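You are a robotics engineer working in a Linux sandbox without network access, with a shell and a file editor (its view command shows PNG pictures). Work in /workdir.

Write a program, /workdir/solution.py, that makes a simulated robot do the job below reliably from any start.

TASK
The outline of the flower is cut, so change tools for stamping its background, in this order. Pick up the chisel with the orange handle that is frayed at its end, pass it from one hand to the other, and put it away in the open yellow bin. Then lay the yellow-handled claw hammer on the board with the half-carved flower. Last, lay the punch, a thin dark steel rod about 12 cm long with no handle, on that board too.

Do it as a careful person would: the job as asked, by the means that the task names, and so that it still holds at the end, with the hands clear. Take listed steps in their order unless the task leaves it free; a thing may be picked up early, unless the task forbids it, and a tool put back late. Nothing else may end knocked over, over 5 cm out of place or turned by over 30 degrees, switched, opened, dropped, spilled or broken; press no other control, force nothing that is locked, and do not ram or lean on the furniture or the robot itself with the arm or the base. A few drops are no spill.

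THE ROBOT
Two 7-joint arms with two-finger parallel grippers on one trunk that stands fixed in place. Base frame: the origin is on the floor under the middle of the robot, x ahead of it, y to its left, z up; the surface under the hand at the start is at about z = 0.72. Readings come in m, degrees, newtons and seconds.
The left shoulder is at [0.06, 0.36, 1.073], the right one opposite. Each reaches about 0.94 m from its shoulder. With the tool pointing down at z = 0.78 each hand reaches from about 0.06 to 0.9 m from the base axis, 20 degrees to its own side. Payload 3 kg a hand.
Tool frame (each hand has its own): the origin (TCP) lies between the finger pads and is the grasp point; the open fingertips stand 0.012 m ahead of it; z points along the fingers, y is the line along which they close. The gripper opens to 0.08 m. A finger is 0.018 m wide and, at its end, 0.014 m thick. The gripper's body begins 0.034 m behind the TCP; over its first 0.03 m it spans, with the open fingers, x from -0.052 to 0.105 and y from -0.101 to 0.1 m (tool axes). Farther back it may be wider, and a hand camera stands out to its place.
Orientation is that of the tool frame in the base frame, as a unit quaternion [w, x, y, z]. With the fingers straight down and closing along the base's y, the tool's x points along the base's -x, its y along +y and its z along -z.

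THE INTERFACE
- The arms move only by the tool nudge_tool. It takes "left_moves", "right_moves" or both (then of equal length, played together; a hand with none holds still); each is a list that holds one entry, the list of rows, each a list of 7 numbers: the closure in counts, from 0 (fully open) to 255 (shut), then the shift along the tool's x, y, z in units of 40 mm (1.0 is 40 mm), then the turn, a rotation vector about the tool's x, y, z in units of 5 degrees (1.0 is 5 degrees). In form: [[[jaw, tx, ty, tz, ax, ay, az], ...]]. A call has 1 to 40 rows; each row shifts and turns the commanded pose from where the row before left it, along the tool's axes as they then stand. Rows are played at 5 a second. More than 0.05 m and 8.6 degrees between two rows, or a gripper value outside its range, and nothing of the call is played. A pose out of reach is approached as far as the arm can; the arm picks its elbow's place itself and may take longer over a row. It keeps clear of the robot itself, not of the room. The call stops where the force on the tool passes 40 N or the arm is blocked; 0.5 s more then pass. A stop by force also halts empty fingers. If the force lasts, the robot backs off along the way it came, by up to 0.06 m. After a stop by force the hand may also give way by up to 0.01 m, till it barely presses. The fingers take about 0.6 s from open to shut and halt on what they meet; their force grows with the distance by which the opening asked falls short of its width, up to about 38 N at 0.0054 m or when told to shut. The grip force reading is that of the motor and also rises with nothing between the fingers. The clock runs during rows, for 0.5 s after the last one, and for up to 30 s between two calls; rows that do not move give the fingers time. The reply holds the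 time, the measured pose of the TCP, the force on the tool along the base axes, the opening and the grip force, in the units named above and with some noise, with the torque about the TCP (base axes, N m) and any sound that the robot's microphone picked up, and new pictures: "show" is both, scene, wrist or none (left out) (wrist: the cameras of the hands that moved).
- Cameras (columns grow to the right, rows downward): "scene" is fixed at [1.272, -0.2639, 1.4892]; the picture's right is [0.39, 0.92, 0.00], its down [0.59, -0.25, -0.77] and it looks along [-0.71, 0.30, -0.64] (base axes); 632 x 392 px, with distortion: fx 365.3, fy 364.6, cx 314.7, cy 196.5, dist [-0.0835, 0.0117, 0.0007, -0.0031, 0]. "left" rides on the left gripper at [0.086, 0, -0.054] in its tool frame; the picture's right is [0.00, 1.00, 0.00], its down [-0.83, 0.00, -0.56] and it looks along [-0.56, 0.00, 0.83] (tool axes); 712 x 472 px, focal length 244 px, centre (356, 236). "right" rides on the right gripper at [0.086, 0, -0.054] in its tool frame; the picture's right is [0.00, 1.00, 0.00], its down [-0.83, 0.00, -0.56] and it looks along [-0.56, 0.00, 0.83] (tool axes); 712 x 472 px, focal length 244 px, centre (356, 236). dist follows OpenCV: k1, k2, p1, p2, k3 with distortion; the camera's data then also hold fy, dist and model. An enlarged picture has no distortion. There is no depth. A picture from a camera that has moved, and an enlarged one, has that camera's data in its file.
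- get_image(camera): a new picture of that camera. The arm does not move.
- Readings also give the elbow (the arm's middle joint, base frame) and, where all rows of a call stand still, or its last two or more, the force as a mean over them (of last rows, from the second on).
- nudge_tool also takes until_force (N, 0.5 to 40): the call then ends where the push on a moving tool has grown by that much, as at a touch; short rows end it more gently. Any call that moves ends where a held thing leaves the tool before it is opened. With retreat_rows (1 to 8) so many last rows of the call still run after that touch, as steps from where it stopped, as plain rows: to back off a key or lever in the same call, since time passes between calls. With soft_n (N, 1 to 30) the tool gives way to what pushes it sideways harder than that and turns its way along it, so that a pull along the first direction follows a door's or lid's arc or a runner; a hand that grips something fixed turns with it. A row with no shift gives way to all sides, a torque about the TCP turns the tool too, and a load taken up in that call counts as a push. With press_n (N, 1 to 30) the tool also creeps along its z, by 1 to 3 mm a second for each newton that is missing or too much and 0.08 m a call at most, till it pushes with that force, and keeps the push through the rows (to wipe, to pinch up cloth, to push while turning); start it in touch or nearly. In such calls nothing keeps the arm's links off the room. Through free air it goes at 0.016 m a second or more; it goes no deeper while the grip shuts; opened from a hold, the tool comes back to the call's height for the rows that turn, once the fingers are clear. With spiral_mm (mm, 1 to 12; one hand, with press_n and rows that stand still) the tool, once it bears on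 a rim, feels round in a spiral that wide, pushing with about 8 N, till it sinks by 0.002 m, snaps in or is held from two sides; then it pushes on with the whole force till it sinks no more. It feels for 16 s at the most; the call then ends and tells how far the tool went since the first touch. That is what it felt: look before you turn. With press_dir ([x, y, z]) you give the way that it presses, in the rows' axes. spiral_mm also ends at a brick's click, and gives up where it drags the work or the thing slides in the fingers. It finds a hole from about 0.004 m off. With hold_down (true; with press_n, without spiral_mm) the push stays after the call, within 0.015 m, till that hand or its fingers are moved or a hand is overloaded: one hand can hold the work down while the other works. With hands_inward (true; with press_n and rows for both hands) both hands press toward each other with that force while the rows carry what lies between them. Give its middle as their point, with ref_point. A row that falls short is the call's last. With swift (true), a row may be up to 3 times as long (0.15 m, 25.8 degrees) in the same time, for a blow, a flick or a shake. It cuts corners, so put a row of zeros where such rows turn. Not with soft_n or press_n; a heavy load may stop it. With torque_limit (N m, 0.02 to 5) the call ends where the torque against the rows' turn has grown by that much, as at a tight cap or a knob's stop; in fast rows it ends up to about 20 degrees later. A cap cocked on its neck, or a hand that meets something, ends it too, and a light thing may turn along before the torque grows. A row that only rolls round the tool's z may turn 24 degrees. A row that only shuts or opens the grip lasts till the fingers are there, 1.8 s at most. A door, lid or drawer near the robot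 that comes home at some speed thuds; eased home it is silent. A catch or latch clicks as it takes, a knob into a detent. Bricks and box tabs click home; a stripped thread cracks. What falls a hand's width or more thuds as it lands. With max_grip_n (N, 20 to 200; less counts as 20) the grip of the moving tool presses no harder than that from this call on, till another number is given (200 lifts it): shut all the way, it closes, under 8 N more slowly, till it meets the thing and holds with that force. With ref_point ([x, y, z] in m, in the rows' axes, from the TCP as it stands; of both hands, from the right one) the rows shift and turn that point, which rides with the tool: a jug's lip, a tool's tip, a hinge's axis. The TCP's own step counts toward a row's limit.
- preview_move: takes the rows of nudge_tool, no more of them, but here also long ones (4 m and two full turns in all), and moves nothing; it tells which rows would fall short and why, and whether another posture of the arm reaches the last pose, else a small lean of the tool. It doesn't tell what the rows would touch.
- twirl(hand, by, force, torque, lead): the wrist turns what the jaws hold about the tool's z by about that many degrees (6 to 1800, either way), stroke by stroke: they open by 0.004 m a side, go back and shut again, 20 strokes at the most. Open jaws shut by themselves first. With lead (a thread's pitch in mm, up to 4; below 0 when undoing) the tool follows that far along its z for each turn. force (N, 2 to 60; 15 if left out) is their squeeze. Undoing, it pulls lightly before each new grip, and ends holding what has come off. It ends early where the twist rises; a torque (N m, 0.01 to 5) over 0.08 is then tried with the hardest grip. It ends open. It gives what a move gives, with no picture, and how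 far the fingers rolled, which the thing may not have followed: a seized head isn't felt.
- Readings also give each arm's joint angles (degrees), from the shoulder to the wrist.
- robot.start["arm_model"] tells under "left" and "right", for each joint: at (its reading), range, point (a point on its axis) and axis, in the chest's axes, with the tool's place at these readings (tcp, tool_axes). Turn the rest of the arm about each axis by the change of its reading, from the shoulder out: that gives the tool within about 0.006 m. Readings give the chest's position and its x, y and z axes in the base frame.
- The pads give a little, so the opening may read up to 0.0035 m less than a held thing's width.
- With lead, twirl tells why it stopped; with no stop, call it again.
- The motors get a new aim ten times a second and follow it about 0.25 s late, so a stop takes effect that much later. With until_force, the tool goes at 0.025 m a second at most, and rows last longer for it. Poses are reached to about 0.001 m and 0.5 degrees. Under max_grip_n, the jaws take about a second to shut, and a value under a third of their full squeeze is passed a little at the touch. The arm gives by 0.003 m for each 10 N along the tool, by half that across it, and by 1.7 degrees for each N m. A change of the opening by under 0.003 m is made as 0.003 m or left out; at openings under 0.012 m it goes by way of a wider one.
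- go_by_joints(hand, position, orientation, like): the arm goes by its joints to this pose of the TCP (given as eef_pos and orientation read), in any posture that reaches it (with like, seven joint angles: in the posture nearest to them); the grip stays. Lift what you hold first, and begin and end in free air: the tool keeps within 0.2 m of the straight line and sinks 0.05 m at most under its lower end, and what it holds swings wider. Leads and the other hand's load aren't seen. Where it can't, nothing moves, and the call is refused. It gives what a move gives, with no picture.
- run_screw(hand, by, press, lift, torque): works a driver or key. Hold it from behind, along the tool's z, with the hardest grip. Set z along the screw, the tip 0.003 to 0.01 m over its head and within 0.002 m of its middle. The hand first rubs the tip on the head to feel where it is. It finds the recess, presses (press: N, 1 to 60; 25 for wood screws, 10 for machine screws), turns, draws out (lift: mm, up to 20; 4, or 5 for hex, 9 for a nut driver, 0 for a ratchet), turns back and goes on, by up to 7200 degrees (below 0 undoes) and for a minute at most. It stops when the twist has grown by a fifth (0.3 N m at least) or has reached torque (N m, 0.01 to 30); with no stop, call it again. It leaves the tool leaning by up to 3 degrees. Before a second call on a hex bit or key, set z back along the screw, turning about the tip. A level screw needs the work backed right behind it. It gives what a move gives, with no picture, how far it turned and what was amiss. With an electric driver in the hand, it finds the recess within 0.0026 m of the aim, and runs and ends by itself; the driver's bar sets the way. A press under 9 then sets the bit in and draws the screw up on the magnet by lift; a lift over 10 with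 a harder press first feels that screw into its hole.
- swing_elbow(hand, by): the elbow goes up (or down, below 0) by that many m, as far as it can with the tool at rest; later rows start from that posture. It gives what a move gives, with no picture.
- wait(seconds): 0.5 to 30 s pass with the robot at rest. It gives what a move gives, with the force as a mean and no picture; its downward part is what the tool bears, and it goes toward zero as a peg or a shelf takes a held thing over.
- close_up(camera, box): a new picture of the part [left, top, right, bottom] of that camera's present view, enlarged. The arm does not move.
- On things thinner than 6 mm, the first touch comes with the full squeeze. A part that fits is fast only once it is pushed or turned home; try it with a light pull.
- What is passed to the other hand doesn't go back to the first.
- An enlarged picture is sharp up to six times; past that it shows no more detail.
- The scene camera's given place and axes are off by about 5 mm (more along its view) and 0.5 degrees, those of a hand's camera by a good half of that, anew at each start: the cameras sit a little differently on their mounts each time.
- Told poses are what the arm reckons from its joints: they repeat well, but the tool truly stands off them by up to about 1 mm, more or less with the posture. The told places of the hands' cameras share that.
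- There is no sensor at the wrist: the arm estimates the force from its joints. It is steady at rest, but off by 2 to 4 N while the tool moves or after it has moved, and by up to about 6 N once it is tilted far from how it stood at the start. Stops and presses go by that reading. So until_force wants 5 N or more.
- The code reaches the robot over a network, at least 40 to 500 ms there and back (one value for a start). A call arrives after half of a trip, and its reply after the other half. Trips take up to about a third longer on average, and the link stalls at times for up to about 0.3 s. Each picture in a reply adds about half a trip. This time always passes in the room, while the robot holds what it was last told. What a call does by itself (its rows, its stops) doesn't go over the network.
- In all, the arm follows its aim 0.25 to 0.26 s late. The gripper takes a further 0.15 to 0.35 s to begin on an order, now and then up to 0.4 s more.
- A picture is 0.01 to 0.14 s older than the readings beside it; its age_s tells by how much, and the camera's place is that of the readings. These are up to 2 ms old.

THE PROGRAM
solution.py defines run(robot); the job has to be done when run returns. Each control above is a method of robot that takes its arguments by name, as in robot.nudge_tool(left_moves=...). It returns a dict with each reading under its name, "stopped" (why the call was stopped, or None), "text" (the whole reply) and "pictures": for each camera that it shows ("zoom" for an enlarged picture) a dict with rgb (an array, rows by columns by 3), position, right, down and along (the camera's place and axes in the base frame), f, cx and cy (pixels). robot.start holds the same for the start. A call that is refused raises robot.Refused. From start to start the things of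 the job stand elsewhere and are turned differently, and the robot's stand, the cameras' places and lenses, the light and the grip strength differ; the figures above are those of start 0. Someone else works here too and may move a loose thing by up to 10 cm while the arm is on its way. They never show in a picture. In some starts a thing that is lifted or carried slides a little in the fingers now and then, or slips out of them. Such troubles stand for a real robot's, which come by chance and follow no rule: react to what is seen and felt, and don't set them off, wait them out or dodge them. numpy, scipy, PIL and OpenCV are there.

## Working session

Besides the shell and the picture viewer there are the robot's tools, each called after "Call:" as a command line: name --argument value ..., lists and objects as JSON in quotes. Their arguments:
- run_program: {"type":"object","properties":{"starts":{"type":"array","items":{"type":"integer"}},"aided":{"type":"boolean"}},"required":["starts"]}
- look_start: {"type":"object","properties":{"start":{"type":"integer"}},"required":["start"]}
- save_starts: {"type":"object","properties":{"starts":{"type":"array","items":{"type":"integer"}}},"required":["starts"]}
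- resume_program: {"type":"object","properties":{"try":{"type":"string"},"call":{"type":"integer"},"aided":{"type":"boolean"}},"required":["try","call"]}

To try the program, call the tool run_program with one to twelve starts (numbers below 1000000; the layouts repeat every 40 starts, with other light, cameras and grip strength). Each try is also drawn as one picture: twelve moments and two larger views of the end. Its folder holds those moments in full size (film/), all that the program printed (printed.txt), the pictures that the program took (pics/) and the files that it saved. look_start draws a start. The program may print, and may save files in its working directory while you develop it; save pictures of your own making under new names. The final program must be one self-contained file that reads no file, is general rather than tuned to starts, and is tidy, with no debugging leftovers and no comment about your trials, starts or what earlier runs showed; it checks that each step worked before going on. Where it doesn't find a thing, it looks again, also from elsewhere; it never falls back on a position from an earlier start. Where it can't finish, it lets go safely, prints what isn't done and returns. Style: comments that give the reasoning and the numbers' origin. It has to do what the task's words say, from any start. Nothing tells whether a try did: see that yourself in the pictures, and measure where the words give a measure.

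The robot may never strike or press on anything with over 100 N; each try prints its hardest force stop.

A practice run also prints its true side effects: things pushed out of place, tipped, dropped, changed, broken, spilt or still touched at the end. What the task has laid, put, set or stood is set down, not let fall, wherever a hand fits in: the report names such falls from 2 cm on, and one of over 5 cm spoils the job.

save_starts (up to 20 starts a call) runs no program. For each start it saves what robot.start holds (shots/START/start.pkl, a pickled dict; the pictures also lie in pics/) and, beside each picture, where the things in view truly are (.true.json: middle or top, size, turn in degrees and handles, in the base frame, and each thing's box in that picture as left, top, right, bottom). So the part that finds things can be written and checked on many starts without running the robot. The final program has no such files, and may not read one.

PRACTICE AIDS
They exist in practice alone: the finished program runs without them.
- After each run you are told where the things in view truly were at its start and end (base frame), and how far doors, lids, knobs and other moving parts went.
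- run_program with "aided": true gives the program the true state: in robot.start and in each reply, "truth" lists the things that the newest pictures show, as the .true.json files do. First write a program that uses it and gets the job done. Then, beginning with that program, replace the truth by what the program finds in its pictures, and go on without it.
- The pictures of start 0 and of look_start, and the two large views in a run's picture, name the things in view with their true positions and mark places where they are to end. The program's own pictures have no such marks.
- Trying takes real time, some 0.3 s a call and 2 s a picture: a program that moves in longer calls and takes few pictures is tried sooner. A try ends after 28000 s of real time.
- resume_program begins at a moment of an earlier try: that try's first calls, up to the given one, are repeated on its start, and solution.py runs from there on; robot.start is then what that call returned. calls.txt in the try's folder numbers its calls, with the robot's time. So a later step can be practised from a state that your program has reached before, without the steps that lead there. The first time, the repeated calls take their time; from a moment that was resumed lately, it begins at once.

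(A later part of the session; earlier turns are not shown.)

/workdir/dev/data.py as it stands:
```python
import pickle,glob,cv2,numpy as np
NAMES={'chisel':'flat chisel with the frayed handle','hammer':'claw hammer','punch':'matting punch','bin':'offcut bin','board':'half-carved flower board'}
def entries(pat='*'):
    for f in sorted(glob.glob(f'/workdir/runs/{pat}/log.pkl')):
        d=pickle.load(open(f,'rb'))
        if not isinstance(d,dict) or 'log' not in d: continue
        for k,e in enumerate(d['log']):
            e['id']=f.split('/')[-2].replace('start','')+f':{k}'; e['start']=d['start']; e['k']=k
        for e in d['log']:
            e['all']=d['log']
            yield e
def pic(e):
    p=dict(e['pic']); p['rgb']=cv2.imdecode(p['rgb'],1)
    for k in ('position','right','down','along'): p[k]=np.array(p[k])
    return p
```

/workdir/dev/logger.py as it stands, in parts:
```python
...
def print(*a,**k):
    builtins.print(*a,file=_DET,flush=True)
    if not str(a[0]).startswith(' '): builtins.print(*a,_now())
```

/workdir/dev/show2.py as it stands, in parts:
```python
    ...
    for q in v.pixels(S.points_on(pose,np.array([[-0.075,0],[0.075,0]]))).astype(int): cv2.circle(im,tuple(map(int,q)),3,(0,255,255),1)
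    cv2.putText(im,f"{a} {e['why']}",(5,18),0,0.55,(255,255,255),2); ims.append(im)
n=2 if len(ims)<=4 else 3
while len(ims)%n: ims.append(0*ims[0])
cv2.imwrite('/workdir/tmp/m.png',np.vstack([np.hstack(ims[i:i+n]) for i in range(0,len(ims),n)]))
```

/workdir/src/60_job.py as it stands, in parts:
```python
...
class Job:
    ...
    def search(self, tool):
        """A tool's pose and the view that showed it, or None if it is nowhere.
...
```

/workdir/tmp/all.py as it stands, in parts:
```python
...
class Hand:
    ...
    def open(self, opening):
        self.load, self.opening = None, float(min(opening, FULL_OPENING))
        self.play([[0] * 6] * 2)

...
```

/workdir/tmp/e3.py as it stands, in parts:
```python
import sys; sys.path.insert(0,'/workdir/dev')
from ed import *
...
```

```bash
cd /workdir && cat > tmp/slips.py <<'EOF'
import re,glob,sys
for f in sorted(sum((glob.glob(f'/workdir/runs/{p}_*/detail.txt') for p in sys.argv[1:]),[])):
    L=open(f).read().split('\n'); out=[]; tool=None
    for i,l in enumerate(L):
        m=re.search(r'confirm (\w+) OK',l)
        if m: tool=m[1]
        m=re.search(r'hover \w+ .*pitch (\S+) cost \S+ st (\S+) depth (\S+)',l)
        if m: g=f'p{m[1]} st{m[2]} d{float(m[3])*1000:.0f}'
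        m=re.search(r'shut (\w+) (\S+) t=(\d+)',l)
        if m and tool:
            t0=int(m[3]); out.append(f'| {tool[0]}'+(f'({g} w{float(m[2])*1000:.1f})' if tool=='punch' else ''))
        m=re.search(r'inhand \w+ (\w+) off \[(.*?)\] tilt (\S+) exp (\S+)',l)
        if m:
            o=[float(x) for x in m[2].split()]; d=abs(int(m[3])-int(m[4])); d=min(d,abs(180-d))
            out.append(f'{1000*max(abs(o[0]),abs(o[2])):.0f}/{d}')
        m=re.search(r'the (\w+) slipped',l)
        if m: out.append('SLIP')
    print(f.split('/')[-2][-8:],*out)
EOF
python3 tmp/slips.py 024 026 027
```

```text
start147 | c 1/5 3/3 | c SLIP | h 62/54 | p(p10 st0.0 d10 w9.6) SLIP | p(p10 st0.0 d10 w10.0) 2/4
_start71 | c 5/5 3/1 | c 1/1 | h 30/26 | p(p10 st-0.022 d10 w9.7) 3/5
_start72 | c 3/12 3/0 | c 2/1 | h 6/0 | p(p0 st0.0 d9 w9.9) 2/0
_start80 | c SLIP | c 2/15 3/1 | c 1/1 | h SLIP | h SLIP | h 29/26 | p(p10 st0.0 d10 w9.9) SLIP
_start81 | c 1/10 6/0 | c 1/1 | h 2/1 | p(p30 st-0.042 d3 w9.6) 12/1
_start82 | c SLIP | c 2/15 2/0 | c 6/1 SLIP
_start83 | c 1/11 2/0 | c 4/1 | h 50/49 | p(p10 st0.0 d3 w0.0) | p(p10 st0.022 d3 w9.5) 12/2
_start84 | c 5/4 2/0 | c 2/1 | h 3/2
_start87 | c 1/6 1/0 | c 3/1 | h 4/0 | p(p-20 st0.042 d12 w0.0)
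_start90 | c 1/7 2/2 | c 3/1 | h SLIP | h 1/0 | p(p20 st-0.042 d12 w4.5) 23/25
_start92 | c 3/5 SLIP | c | c 4/57 3/1 | c SLIP | h 9/1 | p(p-10 st0.042 d10 w7.8) 3/2
_start93 | c 3/0 3/0 | c 3/1 | h 5/2
_start73 | c 3/5 2/0 | c 2/1 | h 36/43 | p(p10 st0.0 d10 w9.6) 5/0
_start75 | c 1/5 4/0 | c 6/1 | h 8/1 | p(p0 st0.0 d9 w9.9) 4/1
_start77 | c 1/5 5/1 | c 5/1 5/1 4/1 | h 7/1 | p(p-10 st0.0 d10 w9.8) 2/0
_start78 | c 3/11 1/0 | c 4/1 | h 2/1 | p(p0 st0.0 d9 w9.6) 1/0
_start80 | c SLIP | c 3/28 4/5 | c SLIP | c 13/3 SLIP | h 28/26 | p(p10 st0.0 d10 w9.9) SLIP | p(p10 st0.0 d10 w9.9) SLIP | p(p0 st0.0 d9 w9.9) SLIP | p(p0 st0.0 d9 w9.9) SLIP | p(p0 st0.0 d9 w9.9) 1/1
_start84 | c 5/3 1/0 | c 3/1 | h 3/1 | p(p30 st0.022 d13 w9.9) 1/0
_start85 | c 3/5 5/0 | c 1/1 | h 10/9 | p(p0 st0.0 d9 w9.9) 5/0
_start86 | c 1/5 1/0 | c 1/1 0/1 | h 1/1 | p(p10 st0.0 d10 w10.0) 1/0
_start87 | c 2/6 1/0 | c 2/0 | h 3/1 | p(p-10 st0.0 d10 w9.8) 1/1
_start88 | c SLIP | c 2/10 4/0 | c 3/1 | h 1/1 | p(p-10 st-0.022 d10 w9.7) | p(p-10 st0.0 d10 w9.7) 1/0
_start89 | c 4/12 10/0 | c 10/1 | h 47/47
_start93 | c 3/1 4/0 | c 4/1 | h 3/1 | p(p0 st0.0 d9 w9.8) 19/0
start210 | c 3/6 2/1 | c 2/1 | h 64/52 | p(p20 st-0.042 d12 w8.0) SLIP | p(p10 st0.0 d10 w9.9) SLIP | p(p10 st0.0 d10 w9.9) 4/1
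start211 | c 2/6 2/0 | c 1/1 | h 37/36 | p(p-10 st0.0 d10 w10.1) SLIP | p(p-10 st0.0 d10 w10.1) SLIP | p(p-20 st0.022 d12 w9.8) 2/90
start212 | c 7/5 1/1 | c 1/1 | h 26/29 | p(p0 st0.0 d9 w9.9) SLIP | p(p0 st0.042 d9 w9.1) 6/0
start214 | c SLIP | c 4/17 2/0 | c 4/1 | h 4/1 | p(p0 st0.0 d9 w9.7) SLIP | p(p0 st0.0 d9 w9.7) 3/0
start215 | c 1/5 1/0 | c 2/1 | h 2/2 | p(p10 st0.0 d10 w9.7) 1/0
start216 | c 3/10 1/0 | c 1/1 | h SLIP | h 41/43 | p(p0 st0.0 d3 w9.6) SLIP | p(p0 st0.0 d3 w9.6) 10/10
start217 | c 4/5 3/0 | c 4/1 | h 7/7 | p(p0 st0.0 d9 w9.8) SLIP | p(p0 st-0.022 d9 w9.8) 1/90
start218 | c 6/4 11/0 | c 1/1 | h 12/11 | p(p0 st0.0 d9 w9.9) 1/0
start219 | c 4/8 3/0 | c 3/1 | h 54/49 | p(p0 st0.0 d9 w10.0) 1/0 1/0
start220 | c 1/11 5/0 | c 4/1 | h 3/1 | p(p10 st0.0 d10 w9.7) 2/0
start221 | c 2/5 3/0 | c 4/0 | h 4/1 | p(p-10 st-0.042 d10 w9.6) 1/0
_start89 | c 1/11 9/4 | c SLIP | h 52/43 | p(p-10 st0.042 d10 w8.5) 3/0
```

Call:
run_program --starts '[222,223,224,225,226,227,228,229,230,231,232,234]' --aided true

```text
start 222: the program ran to its end; ended at 293 s after 98 calls; force stops 0; side effects: none; picture: runs/028_start222/film.png
truly, at the start (base frame, m): flat chisel with the frayed handle middle [0.578, -0.375, 0.734], turned 101.0 degrees; offcut bin middle [0.373, 0.166, 0.783], turned 153.0 degrees; claw hammer middle [0.697, -0.009, 0.734], turned 102.0 degrees; half-carved flower board middle [0.397, -0.334, 0.729], turned 81.0 degrees; matting punch middle [0.839, 0.334, 0.725], turned -56.0 degrees; gouge middle [0.646, 0.353, 0.732], turned -179.0 degrees; narrow chisel middle [0.681, 0.401, 0.732], turned -174.0 degrees; folded sanding pad middle [0.588, -0.269, 0.724]; pink table cover middle [0.492, -0.275, 0.699], its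 own corners [[0.868, -0.553, 0.595], [0.868, 0.12, 0.72], [0.247, 0.108, 0.595], [0.213, -0.585, 0.56]], 76% lying open
truly, at the end (base frame, m): offcut bin middle [0.373, 0.166, 0.783], turned 153.0 degrees; claw hammer middle [0.399, -0.325, 0.752], turned -11.0 degrees; half-carved flower board middle [0.396, -0.335, 0.729], turned 81.0 degrees; matting punch middle [0.45, -0.356, 0.743], turned -100.0 degrees; practice blank middle [0.345, 0.55, 0.729], turned 92.0 degrees; wooden mallet middle [0.65, 0.655, 0.75], turned -178.0 degrees; pencil middle [0.455, 0.46, 0.724], turned 93.0 degrees; diamond honing plate middle [0.67, 0.525, 0.728], turned -180.0 degrees
truly, parts that move: right bench drawer slides from 0 (shut) to 300 (open) mm: 0 at the start, 0 to 0 on the way, 0 at the end
The job is done. t=293
real 1002 cpu 88 t=293 t=293

start 223: the program ran to its end; ended at 266 s after 96 calls; force stops 0; side effects: none; picture: runs/028_start223/film.png
truly, at the start (base frame, m): flat chisel with the frayed handle middle [0.776, -0.325, 0.734], turned 100.0 degrees; offcut bin middle [0.554, 0.285, 0.783], turned -84.0 degrees; claw hammer middle [0.897, 0.041, 0.734], turned 102.0 degrees; half-carved flower board middle [0.556, -0.228, 0.729], turned -90.0 degrees; matting punch middle [0.838, 0.208, 0.725], turned 77.0 degrees; wood chip middle [0.62, 0.395, 0.721], turned -161.0 degrees; wood chip middle [0.51, 0.405, 0.721], turned -105.0 degrees; pencil middle [0.655, 0.51, 0.724], turned 93.0 degrees; gouge middle [0.846, 0.404, 0.732], turned -179.0 degrees; pink table cover middle [0.691, -0.225, 0.699], its own corners [[1.068, -0.503, 0.595], [1.068, 0.17, 0.72], [0.446, 0.158, 0.595], [0.412, -0.533, 0.56]],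 76% lying open
truly, at the end (base frame, m): offcut bin middle [0.555, 0.285, 0.783], turned -84.0 degrees; claw hammer middle [0.561, -0.22, 0.752], turned -1.0 degrees; half-carved flower board middle [0.556, -0.228, 0.729], turned -90.0 degrees; matting punch middle [0.608, -0.221, 0.743], turned 89.0 degrees; practice blank middle [0.545, 0.6, 0.729], turned 92.0 degrees; pencil middle [0.655, 0.51, 0.724], turned 93.0 degrees
The job is done. t=266
real 1046 cpu 88 t=266 t=266

start 224: the program ran to its end; ended at 275 s after 96 calls; force stops 0; side effects: none; picture: runs/028_start224/film.png
truly, at the start (base frame, m): flat chisel with the frayed handle middle [0.776, -0.275, 0.734], turned 100.0 degrees; offcut bin middle [0.565, 0.316, 0.783], turned -98.0 degrees; claw hammer middle [0.897, 0.091, 0.734], turned 102.0 degrees; half-carved flower board middle [0.591, -0.193, 0.729], turned -91.0 degrees; matting punch middle [0.788, 0.28, 0.725], turned 47.0 degrees
truly, at the end (base frame, m): flat chisel with the frayed handle middle [0.57, 0.339, 0.736], turned 6.0 degrees; offcut bin middle [0.565, 0.316, 0.783], turned -98.0 degrees; claw hammer middle [0.598, -0.186, 0.752], turned -2.0 degrees; half-carved flower board middle [0.591, -0.194, 0.729], turned -91.0 degrees; matting punch middle [0.649, -0.188, 0.743], turned 89.0 degrees; practice blank middle [0.545, 0.65, 0.729], turned 92.0 degrees; pencil middle [0.655, 0.56, 0.724], turned 93.0 degrees
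The job is done. t=275
real 1094 cpu 86 t=275 t=275

start 225: the program ran to its end; ended at 411 s after 150 calls; force stops 0; side effects: offcut bin was pushed out of place; picture: runs/028_start225/film.png
truly, at the start (base frame, m): flat chisel with the frayed handle middle [0.676, -0.275, 0.734], turned 100.0 degrees; offcut bin middle [0.478, 0.318, 0.783], turned -67.0 degrees; claw hammer middle [0.797, 0.091, 0.734], turned 102.0 degrees; half-carved flower board middle [0.422, -0.162, 0.729], turned 90.0 degrees; matting punch middle [0.758, 0.326, 0.725], turned -66.0 degrees; folded sanding pad middle [0.688, -0.169, 0.724]; wood chip middle [0.52, 0.445, 0.721], turned -161.0 degrees; wood chip middle [0.41, 0.455, 0.721], turned -105.0 degrees; pink table cover middle [0.591, -0.175, 0.699], its own corners [[0.968, -0.453, 0.595], [0.968, 0.22, 0.72], [0.347, 0.208, 0.595], [0.313, -0.486, 0.561]], 76% lying open
truly, at the end (base frame, m): flat chisel with the frayed handle middle [0.46, 0.384, 0.736], turned -26.0 degrees; offcut bin middle [0.453, 0.392, 0.782], turned -96.0 degrees; claw hammer middle [0.428, -0.162, 0.752], turned -1.0 degrees; half-carved flower board middle [0.422, -0.163, 0.729], turned 90.0 degrees; matting punch middle [0.489, -0.196, 0.743], turned -92.0 degrees; practice blank middle [0.445, 0.65, 0.729], turned 92.0 degrees; pencil middle [0.555, 0.56, 0.724], turned 93.0 degrees; wooden mallet middle [0.75, 0.755, 0.75], turned -178.0 degrees
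truly, parts that move: right bench drawer slides from 0 (shut) to 300 (open) mm: 0 at the start, 0 to 0 on the way, 0 at the end
Once more: the chisel slipped out of the fingers. t=95
Once more: the chisel lay where no hand could take it. t=213
Once more: the bin does not stay where it was seen. t=263
The job is done. t=411
real 1275 cpu 168 t=411 t=411

start 226: the program ran to its end; ended at 526 s after 167 calls; force stops 0; side effects: none; picture: runs/028_start226/film.png
truly, at the start (base frame, m): flat chisel with the frayed handle middle [0.679, -0.375, 0.734], turned 101.0 degrees; offcut bin middle [0.481, 0.177, 0.783], turned -151.0 degrees; claw hammer middle [0.797, -0.009, 0.734], turned 102.0 degrees; half-carved flower board middle [0.452, -0.383, 0.729], turned -104.0 degrees; matting punch middle [0.83, 0.273, 0.725], turned 163.0 degrees; folded sanding pad middle [0.688, -0.269, 0.724]; pink table cover middle [0.592, -0.275, 0.699], its own corners [[0.968, -0.553, 0.595], [0.968, 0.12, 0.72], [0.347, 0.108, 0.595], [0.313, -0.586, 0.561]], 76% lying open; wrapped sweet middle [0.721, -0.098, 0.726], turned 140.0 degrees; gouge middle [0.746, 0.353, 0.732], turned -179.0 degrees
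truly, at the end (base frame, m): flat chisel with the frayed handle middle [0.476, 0.16, 0.736], turned -39.0 degrees; offcut bin middle [0.481, 0.177, 0.783], turned -151.0 degrees; claw hammer middle [0.46, -0.379, 0.752], turned -14.0 degrees; half-carved flower board middle [0.454, -0.384, 0.729], turned -104.0 degrees; matting punch middle [0.401, -0.365, 0.743], turned 74.0 degrees; practice blank middle [0.445, 0.55, 0.729], turned 92.0 degrees; pencil middle [0.555, 0.46, 0.724], turned 93.0 degrees; wooden mallet middle [0.75, 0.655, 0.75], turned -178.0 degrees
truly, parts that move: right bench drawer slides from 0 (shut) to 300 (open) mm: 0 at the start, 0 to 0 on the way, 0 at the end
The job is done. t=526
real 1564 cpu 252 t=526 t=526

start 227: the program ran to its end; ended at 392 s after 124 calls; force stops 0; side effects: none; picture: runs/028_start227/film.png
truly, at the start (base frame, m): flat chisel with the frayed handle middle [0.776, -0.325, 0.734], turned 100.0 degrees; offcut bin middle [0.657, 0.243, 0.783], turned -97.0 degrees; claw hammer middle [0.897, 0.041, 0.734], turned 102.0 degrees; half-carved flower board middle [0.596, -0.256, 0.729], turned -91.0 degrees; matting punch middle [0.931, 0.271, 0.725], turned -101.0 degrees; pink table cover middle [0.691, -0.225, 0.699], its own corners [[1.068, -0.503, 0.595], [1.068, 0.17, 0.72], [0.447, 0.158, 0.595], [0.412, -0.533, 0.56]], 76% lying open; wood chip middle [0.62, 0.395, 0.721], turned -161.0 degrees; wood chip middle [0.51, 0.405, 0.721], turned -105.0 degrees; folded sanding pad middle [0.788, -0.219, 0.724]
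truly, at the end (base frame, m): offcut bin middle [0.657, 0.244, 0.783], turned -97.0 degrees; claw hammer middle [0.6, -0.259, 0.752], turned -2.0 degrees; half-carved flower board middle [0.597, -0.257, 0.729], turned -91.0 degrees; matting punch middle [0.543, -0.225, 0.743], turned -112.0 degrees; practice blank middle [0.545, 0.6, 0.729], turned 92.0 degrees; pencil middle [0.655, 0.51, 0.724], turned 93.0 degrees
truly, parts that move: right bench drawer slides from 0 (shut) to 300 (open) mm: 0 at the start, 0 to 0 on the way, 0 at the end
Once more: the punch lay where no hand could take it. t=272
Once more: the punch lay where no hand could take it. t=326
The job is done. t=392
real 1357 cpu 137 t=392 t=392

start 228: the program ran to its end; ended at 277 s after 95 calls; force stops 0; side effects: none; picture: runs/028_start228/film.png
truly, at the start (base frame, m): flat chisel with the frayed handle middle [0.726, -0.325, 0.734], turned 100.0 degrees; offcut bin middle [0.572, 0.253, 0.783], turned 176.0 degrees; claw hammer middle [0.847, 0.041, 0.734], turned 102.0 degrees; half-carved flower board middle [0.519, -0.18, 0.729], turned 106.0 degrees; matting punch middle [0.726, 0.256, 0.725], turned 102.0 degrees; wood chip middle [0.46, 0.405, 0.721], turned -105.0 degrees; folded sanding pad middle [0.738, -0.219, 0.724]
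truly, at the end (base frame, m): offcut bin middle [0.572, 0.253, 0.783], turned 176.0 degrees; claw hammer middle [0.514, -0.183, 0.752], turned -165.0 degrees; half-carved flower board middle [0.519, -0.181, 0.729], turned 106.0 degrees; matting punch middle [0.551, -0.087, 0.743], turned -84.0 degrees; practice blank middle [0.495, 0.6, 0.729], turned 92.0 degrees; pencil middle [0.605, 0.51, 0.724], turned 93.0 degrees
The job is done. t=277
real 961 cpu 89 t=277 t=277

start 229: the program ran to its end; ended at 359 s after 133 calls; force stops 0; side effects: none; picture: runs/028_start229/film.png
truly, at the start (base frame, m): flat chisel with the frayed handle middle [0.576, -0.375, 0.734], turned 100.0 degrees; offcut bin middle [0.394, 0.22, 0.783], turned -1.0 degrees; claw hammer middle [0.697, -0.009, 0.734], turned 102.0 degrees; half-carved flower board middle [0.369, -0.207, 0.729], turned 95.0 degrees; matting punch middle [0.82, 0.223, 0.725], turned 76.0 degrees; gouge middle [0.646, 0.353, 0.732], turned -179.0 degrees; narrow chisel middle [0.681, 0.401, 0.732], turned -174.0 degrees; pencil middle [0.455, 0.46, 0.724], turned 93.0 degrees; folded sanding pad middle [0.588, -0.269, 0.724]
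truly, at the end (base frame, m): flat chisel with the frayed handle middle [0.383, 0.232, 0.736], turned 67.0 degrees; offcut bin middle [0.393, 0.22, 0.783], turned -1.0 degrees; claw hammer middle [0.375, -0.208, 0.752], turned 4.0 degrees; half-carved flower board middle [0.368, -0.206, 0.729], turned 95.0 degrees; matting punch middle [0.435, -0.231, 0.743], turned 95.0 degrees; practice blank middle [0.345, 0.55, 0.729], turned 92.0 degrees; wooden mallet middle [0.65, 0.655, 0.75], turned -178.0 degrees; pencil middle [0.455, 0.46, 0.724], turned 93.0 degrees; diamond honing plate middle [0.67, 0.525, 0.728], turned -180.0 degrees
truly, parts that move: right bench drawer slides from 0 (shut) to 300 (open) mm: 0 at the start, 0 to 0 on the way, 0 at the end
Once more: the punch slipped out of the fingers. t=264
Once more: the punch slipped out of the fingers. t=300
The job is done. t=359
real 1254 cpu 114 t=359 t=359

start 230: the program ran to its end; ended at 792 s after 237 calls; force stops 0; side effects: none; picture: runs/028_start230/film.png
truly, at the start (base frame, m): flat chisel with the frayed handle middle [0.576, -0.375, 0.734], turned 100.0 degrees; offcut bin middle [0.393, 0.219, 0.783], turned -79.0 degrees; claw hammer middle [0.697, -0.009, 0.734], turned 102.0 degrees; half-carved flower board middle [0.377, -0.152, 0.729], turned -103.0 degrees; matting punch middle [0.838, 0.333, 0.725], turned 6.0 degrees; folded sanding pad middle [0.588, -0.269, 0.724]; wood chip middle [0.42, 0.345, 0.721], turned -161.0 degrees; gouge middle [0.646, 0.353, 0.732], turned -179.0 degrees; pink table cover middle [0.491, -0.275, 0.699], its own corners [[0.868, -0.553, 0.595], [0.868, 0.12, 0.72], [0.247, 0.108, 0.595], [0.212, -0.586, 0.561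]], 76% lying open; wrapped sweet middle [0.621, -0.098, 0.726], turned 140.0 degrees; pencil middle [0.455, 0.46, 0.724], turned 93.0 degrees; narrow chisel middle [0.681, 0.401, 0.732], turned -174.0 degrees
truly, at the end (base frame, m): flat chisel with the frayed handle middle [0.331, 0.219, 0.83], turned 93.0 degrees; offcut bin middle [0.393, 0.22, 0.783], turned -79.0 degrees; claw hammer middle [0.697, -0.009, 0.734], turned 102.0 degrees; half-carved flower board middle [0.377, -0.152, 0.729], turned -103.0 degrees; matting punch middle [0.838, 0.333, 0.725], turned 6.0 degrees; practice blank middle [0.345, 0.55, 0.729], turned 92.0 degrees; wood chip middle [0.495, 0.59, 0.721], turned 95.0 degrees; wooden mallet middle [0.65, 0.655, 0.75], turned -178.0 degrees; pencil middle [0.455, 0.46, 0.724], turned 93.0 degrees; diamond honing plate middle [0.67, 0.525, 0.728], turned -180.0 degrees
truly, parts that move: right bench drawer slides from 0 (shut) to 300 (open) mm: 0 at the start, 0 to 0 on the way, 0 at the end
Once more: the chisel slipped out of the fingers. t=107
Once more: the chisel is nowhere to be seen. t=386
Once more: the chisel is nowhere to be seen. t=660
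Once more: the chisel is nowhere to be seen. t=675
Once more: the chisel is nowhere to be seen. t=688
Once more: the chisel is nowhere to be seen. t=700
Once more: the chisel is nowhere to be seen. t=713
Once more: the chisel is nowhere to be seen. t=725
Once more: the chisel is nowhere to be seen. t=739
Once more: the chisel is nowhere to be seen. t=752
Once more: the chisel is nowhere to be seen. t=765
Once more: the chisel is nowhere to be seen. t=775
Not done: putting the chisel into the bin, laying the hammer, laying the punch. t=792
real 2057 cpu 510 t=792 t=792

start 231: the program ran to its end; ended at 275 s after 96 calls; force stops 0; side effects: none; picture: runs/028_start231/film.png
truly, at the start (base frame, m): flat chisel with the frayed handle middle [0.676, -0.325, 0.734], turned 100.0 degrees; offcut bin middle [0.569, 0.269, 0.783], turned 87.0 degrees; claw hammer middle [0.797, 0.041, 0.734], turned 102.0 degrees; half-carved flower board middle [0.478, -0.194, 0.729], turned -93.0 degrees; matting punch middle [0.877, 0.322, 0.725], turned 48.0 degrees; folded sanding pad middle [0.688, -0.219, 0.724]
truly, at the end (base frame, m): flat chisel with the frayed handle middle [0.563, 0.252, 0.736], turned -170.0 degrees; offcut bin middle [0.568, 0.27, 0.783], turned 86.0 degrees; claw hammer middle [0.475, -0.191, 0.752], turned 176.0 degrees; half-carved flower board middle [0.477, -0.195, 0.729], turned -93.0 degrees; matting punch middle [0.546, -0.13, 0.744], turned 86.0 degrees; practice blank middle [0.445, 0.6, 0.729], turned 92.0 degrees; pencil middle [0.555, 0.51, 0.724], turned 93.0 degrees; wooden mallet middle [0.75, 0.705, 0.75], turned -178.0 degrees
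truly, parts that move: right bench drawer slides from 0 (shut) to 300 (open) mm: 0 at the start, 0 to 0 on the way, 0 at the end
The job is done. t=274
real 1003 cpu 89 t=274 t=274

start 232: the program ran to its end; ended at 385 s after 134 calls; force stops 0; side effects: none; picture: runs/028_start232/film.png
truly, at the start (base frame, m): flat chisel with the frayed handle middle [0.728, -0.325, 0.734], turned 101.0 degrees; offcut bin middle [0.517, 0.24, 0.783], turned 42.0 degrees; claw hammer middle [0.847, 0.041, 0.734], turned 102.0 degrees; half-carved flower board middle [0.526, -0.165, 0.729], turned -91.0 degrees; matting punch middle [0.761, 0.326, 0.725], turned 25.0 degrees; wood chip middle [0.57, 0.395, 0.721], turned -161.0 degrees; folded sanding pad middle [0.738, -0.219, 0.724]
truly, at the end (base frame, m): flat chisel with the frayed handle middle [0.507, 0.226, 0.736], turned -57.0 degrees; offcut bin middle [0.518, 0.237, 0.783], turned 44.0 degrees; claw hammer middle [0.517, -0.156, 0.752], turned 178.0 degrees; half-carved flower board middle [0.525, -0.165, 0.729], turned -92.0 degrees; matting punch middle [0.581, -0.165, 0.743], turned 88.0 degrees; practice blank middle [0.495, 0.6, 0.729], turned 92.0 degrees; pencil middle [0.605, 0.51, 0.724], turned 93.0 degrees
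Once more: the chisel slipped out of the fingers. t=111
Once more: the chisel slipped out of the fingers. t=149
Once more: the punch is no longer where it was. t=320
The job is done. t=385
real 1163 cpu 120 t=385 t=385

start 234: the program ran to its end; ended at 268 s after 96 calls; force stops 0; side effects: none; picture: runs/028_start234/film.png
truly, at the start (base frame, m): flat chisel with the frayed handle middle [0.778, -0.275, 0.734], turned 101.0 degrees; offcut bin middle [0.559, 0.3, 0.783], turned -96.0 degrees; claw hammer middle [0.897, 0.091, 0.734], turned 102.0 degrees; half-carved flower board middle [0.643, -0.111, 0.729], turned 90.0 degrees; matting punch middle [0.866, 0.359, 0.725], turned -88.0 degrees; pink table cover middle [0.691, -0.175, 0.699], its own corners [[1.068, -0.453, 0.595], [1.068, 0.22, 0.72], [0.442, 0.208, 0.595], [0.412, -0.486, 0.561]], 76% lying open; folded sanding pad middle [0.788, -0.169, 0.724]
truly, at the end (base frame, m): flat chisel with the frayed handle middle [0.562, 0.318, 0.736], turned 7.0 degrees; offcut bin middle [0.559, 0.3, 0.783], turned -96.0 degrees; claw hammer middle [0.65, -0.112, 0.752], turned 0.0 degrees; half-carved flower board middle [0.643, -0.111, 0.729], turned 90.0 degrees; matting punch middle [0.699, -0.114, 0.743], turned -90.0 degrees; practice blank middle [0.545, 0.65, 0.729], turned 92.0 degrees; pencil middle [0.655, 0.56, 0.724], turned 93.0 degrees
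The job is done. t=268
real 1119 cpu 89 t=268 t=268
```

```bash
cd /workdir && sed -n 12,52p runs/028_start225/detail.txt | cut -c1-210; echo; sed -n 12,26p runs/028_start230/detail.txt | cut -c1-200;  echo; sed -n 17,26p runs/028_start226/detail.txt | cut -c1-200; echo; grep -A1 "chisel slipped" runs/028_start232/detail.txt | cut -c1-200
```

```text
  station_by_butt -0.035 -> -0.038 t=82 pic 9
  feel left False dz 0.0004 z 1.0036 F [-4.  -0.6  0.1] {} t=86 pic 9
  shut left 0.0048 t=88 pic 9
Once more: the chisel slipped out of the fingers.
   MOVED flat chisel with the frayed handle [0.599, -0.057, 0.918] 98.0 -> [0.538, 0.223, 0.734] 12.0 146
  tool_fits chisel [0.471 0.291 0.738] dip 3 s0.26 fnan | [0.494 0.299 0.738] dip 3 s0.25 fnan err [-51.5  80.  106.6] true z 0.734 t=107 pic 11
  tool_fits chisel [0.455 0.206 0.734] dip 3 s0.33 f0.60 | [0.521 0.268 0.738] dip 3 s0.27 fnan err [-85.    0.8 175.2] true z 0.734 t=120 pic 13
  tool_fits chisel [0.537 0.251 0.734] dip 3 s0.27 fnan | [0.494 0.172 0.792] dip -40 s0.26 f0.14 err [ 4.7 27.7 20.4] true z 0.734 t=132 pic 15
  tool_fits chisel [0.336 0.086 0.752] dip 3 s0.21 fnan | [0.511 0.046 0.752] dip 3 s0.20 fnan err [-225.8  -91.9  110. ] true z 0.734 t=146 pic 17
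  tool_fits chisel [0.531 0.232 0.734] dip 3 s0.49 f0.42 | [0.443 0.215 0.734] dip 3 s0.31 fnan err [-5.1 10.1 -6.4] true z 0.734 t=168 pic 19
  tool_fits chisel [0.533 0.227 0.734] dip 3 s0.61 f0.81 | [0.346 0.264 0.734] dip 3 s0.23 fnan err [-4.   5.2 -3.1] true z 0.734 t=181 pic 21
  hover None t=181 pic 21
  hover left [0.466 0.176 0.764] yaw -40 pitch 44 cost 6.1 DRAG 0.0 [ 0.009 -0.059] t=202 pic 21
  feel left True dz 0.0095 z 0.7664 F [-2.3  1.9 -0.2] {'creep': 0.014} t=206 pic 21
  feel left False dz 0.0025 z 0.7659 F [-4.   1.6  6.8] {'force': 20} t=207 pic 21
  feel left False dz -0.0021 z 0.7638 F [-0.5  0.7 -2.7] {'force': 20} t=211 pic 21
Once more: the chisel lay where no hand could take it.
   MOVED flat chisel with the frayed handle [0.538, 0.223, 0.734] 12.0 -> [0.54, 0.21, 0.734] 11.0 166
  tool_fits chisel [0.541 0.209 0.734] dip 3 s0.66 f0.75 | [0.739 0.462 0.824] dip -75 s0.23 f-0.00 err [ 0.3 -1.3 -0.3] true z 0.734 t=217 pic 23
  hover left [0.62  0.223 0.736] yaw -9 pitch 25 cost 6.7 st 0.078 depth 0.0075 open 0.043 t=231 pic 23
  confirm chisel OK s0.73 shown 0.81 d [-3.6 -1.6] 0.7 err [-3.2 -2.8  0.4] t=231 pic 24
  confirm chisel OK s0.75 shown 0.66 d [0.  0.8] -2.0 err [-3.2 -2.  -1.6] t=232 pic 25
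  feel left False dz 0.0001 z 0.7364 F [-2.7  2.  -0.3] {'creep': 0.005} t=237 pic 25
  shut left 0.0114 t=238 pic 25
   MOVED offcut bin [0.478, 0.318, 0.783] -67.0 -> [0.453, 0.392, 0.783] -96.0 0
   inhand left chisel off [-0.005  0.001  0.001] tilt 179 exp 3 w 0.0114 t=241
  dip_by_handle -22 -> -33 t=241 pic 26
   inhand left chisel off [-0.005  0.    -0.001] tilt 148 exp 32 w 0.0114 t=245
  dip_by_handle -33 -> -47 t=245 pic 27
  follow_box bin [ 0.473  0.389 -0.128] err [-20.5   0.6 178.7] t=245 pic 27
   inhand left chisel off [ 0.006 -0.    -0.015] tilt 147 exp 47 w 0.0114 t=253
  dip_by_handle -47 -> 3 t=253 pic 28
  follow_box bin [ 0.478  0.393 -0.125] err [-25.2  -3.9 178.8] t=253 pic 28
   inhand left chisel off [-0.019 -0.     0.046] tilt 117 exp 26 w 0.0114 t=256
  dip_by_handle 3 -> -31 t=256 pic 29
  follow_box bin [0.453 0.396 3.02 ] err [ 0.2 -3.5 -1. ] t=256 pic 29
   inhand left chisel off [-0.013  0.     0.011] tilt 139 exp 30 w 0.0114 t=263
  dip_by_handle -31 -> -41 t=263 pic 30
  follow_box bin [0.454 0.39  3.026] err [-1.   2.  -0.6] t=263 pic 30
Once more: the bin does not stay where it was seen.
   inhand left chisel off [-0.005  0.     0.   ] tilt 139 exp 41 w 0.0114 t=265

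  station_by_butt -0.044 -> -0.041 t=80 pic 9
  feel left False dz -0.0006 z 0.9970 F [-0.6  0.8  0.1] {} t=83 pic 9
  shut left 0.0058 t=85 pic 9
   inhand left chisel off [-0.    -0.001  0.014] tilt 91 exp 90 w 0.0029 t=99
  follow_box bin [0.398 0.216 3.335] err [-4.3  3.8  0.1] t=99 pic 10
   inhand left chisel off [ 0.    -0.002  0.014] tilt 91 exp 90 w 0.0029 t=102
  follow_box bin [0.394 0.217 3.335] err [-0.2  1.8  0.1] t=102 pic 11
Once more: the chisel slipped out of the fingers.
   MOVED flat chisel with the frayed handle [0.333, 0.22, 0.961] 69.0 -> [0.331, 0.219, 0.83] 93.0 90
  tool_fits chisel [0.472 0.752 0.734] dip 3 s0.23 f-0.00 | [ 0.502 -0.286  0.734] dip 3 s0.21 fnan err [ 524.7 -168.8  -46.6] true z 0.83 t=112 pic 13
  tool_fits chisel [0.331 0.215 0.83 ] dip -81 s0.39 f0.69 | [0.305 0.211 0.825] dip -70 s0.24 f0.11 err [  -3.7    0.4 -126.7] true z 0.83 t=129 pic 15
  tool_fits chisel [0.334 0.222 0.831] dip -89 s0.38 f0.63 | [0.639 0.352 0.734] dip 3 s0.33 fnan err [  2.8  -3.2 128.8] true z 0.83 t=143 pic 17
  tool_fits chisel [ 0.479 -0.372  0.734] dip 3 s0.22 fnan | [0.339 0.131 0.734] dip 3 s0.20 f-0.00 err [-597.8 -116.9 -149. ] true z 0.83 t=161 pic 19
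  tool_fits chisel [0.635 0.354 0.734] dip 3 s0.31 f0.08 | [ 0.381 -0.163  0.752] dip 3 s0.21 fnan err [ 118.6 -310.8   88.5] true z 0.83 t=180 pic 21
  tool_fits chisel [0.807 0.658 0.734] dip 3 s0.27 fnan | [0.389 0.082 0.734] dip 3 s0.22 fnan err [ 413.5 -498.6  -93. ] true z 0.83 t=195 pic 23

  feel left True dz 0.0276 z 0.9171 F [ 0.4 -1.2  2.5] {'creep': 0.04} t=112 pic 10
  feel left False dz -0.0003 z 0.8856 F [-0.7 -0.6  1.4] {'force': 14} t=119 pic 10
  feel left False dz -0.0000 z 0.8133 F [ 1.6 -2.   3.8] {'force': 12, 'creep': 0.006} t=124 pic 10
   MOVED flat chisel with the frayed handle [0.428, 0.222, 0.969] -139.0 -> [0.476, 0.16, 0.736] -39.0 165
  tool_fits chisel [0.469 0.157 0.738] dip 3 s0.39 f0.49 | [0.944 0.386 0.734] dip 3 s0.26 fnan err [-3.5 -7.2 -3.8] true z 0.736 t=133 pic 12
  tool_fits chisel [0.74  0.356 0.734] dip 3 s0.36 f0.09 | [0.396 0.216 0.738] dip 3 s0.29 f0.25 err [  82.1  318.1 -138.9] true z 0.736 t=151 pic 14
  tool_fits chisel [0.475 0.15  0.738] dip 3 s0.38 f0.60 | [0.477 0.214 0.811] dip -53 s0.29 f0.63 err [ 5.  -8.3 -0.3] true z 0.736 t=167 pic 16
  tool_fits chisel [0.476 0.164 0.738] dip 3 s0.33 f0.38 | [0.421 0.166 0.813] dip -55 s0.30 fnan err [-2.6  2.7  2.8] true z 0.736 t=187 pic 18
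  tool_fits chisel [0.738 0.349 0.734] dip 3 s0.36 f0.20 | [0.452 0.225 0.796] dip -40 s0.26 f0.71 err [  84.7  311.8 -140.5] true z 0.736 t=208 pic 20
  tool_fits chisel [0.421 0.225 0.738] dip 3 s0.25 fnan | [0.393 0.196 0.738] dip 3 s0.21 fnan err [-83.6  16.6 163.7] true z 0.736 t=227 pic 22

Once more: the chisel slipped out of the fingers.
   MOVED flat chisel with the frayed handle [0.601, -0.176, 0.925] 91.0 -> [0.416, 0.273, 0.819] -176.0 64
--
Once more: the chisel slipped out of the fingers.
   MOVED flat chisel with the frayed handle [0.416, 0.273, 0.819] -176.0 -> [0.409, 0.271, 0.821] -176.0 90
```

```bash
cd /workdir && cat > dev/showm.py <<'EOF'
"""showm.py RUN_START:k ... : pictures from several runs"""
import sys; sys.path.insert(0,'/workdir/dev')
from data import *
ims=[]; cache={}
for a in sys.argv[1:]:
    run,k=a.split(':')
    if run not in cache: cache[run]=list(entries(run.replace('_','_start')))
    e=cache[run][int(k)]; im=pic(e)['rgb'][:,:,::-1].copy()
    cv2.putText(im,f"{a} {e['why']}",(5,18),0,0.55,(255,255,255),2); ims.append(im)
n=2 if len(ims)<=4 else 3
while len(ims)%n: ims.append(0*ims[0])
m=np.vstack([np.hstack(ims[i:i+n]) for i in range(0,len(ims),n)])
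cv2.imwrite('/workdir/tmp/m.png',m if n==2 else cv2.resize(m,None,fx=0.8,fy=0.8,interpolation=cv2.INTER_AREA))
EOF
python3 dev/showm.py 028_225:10 028_225:21 028_225:24 028_225:25 028_230:12 028_230:15 028_230:17 028_226:11 028_226:12; sed -n 13,24p runs/028_start232/detail.txt | cut -c1-200
```

```text
  feel left False dz 0.0010 z 1.0015 F [-1.4 -3.9 -1.8] {} t=95 pic 9
  shut left 0.0053 t=98 pic 9
Once more: the chisel slipped out of the fingers.
   MOVED flat chisel with the frayed handle [0.601, -0.176, 0.925] 91.0 -> [0.416, 0.273, 0.819] -176.0 64
  tool_fits chisel [0.426 0.274 0.815] dip -57 s0.47 f0.76 | [0.428 0.78  0.734] dip 3 s0.24 fnan err [-10.2  -0.    0.1] true z 0.819 t=118 pic 11
  hover left [0.384 0.271 0.883] yaw -176 pitch -8 cost 3.4 st 0.078 depth 0.0030 open 0.034 t=136 pic 11
  confirm chisel OK s0.57 shown 0.84 d [-0.7  2.1] 0.9 err [-10.9   2.    1. ] t=136 pic 12
  confirm chisel OK s0.44 shown 0.94 d [2.4 2.1] 2.3 err [-7.7  2.1  2.5] t=138 pic 13
  feel left False dz 0.0002 z 0.8836 F [-1.4 -3.7 -2.4] {'creep': 0.005} t=144 pic 13
  shut left 0.0034 t=145 pic 13
Once more: the chisel slipped out of the fingers.
   MOVED flat chisel with the frayed handle [0.416, 0.273, 0.819] -176.0 -> [0.409, 0.271, 0.821] -176.0 90
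```

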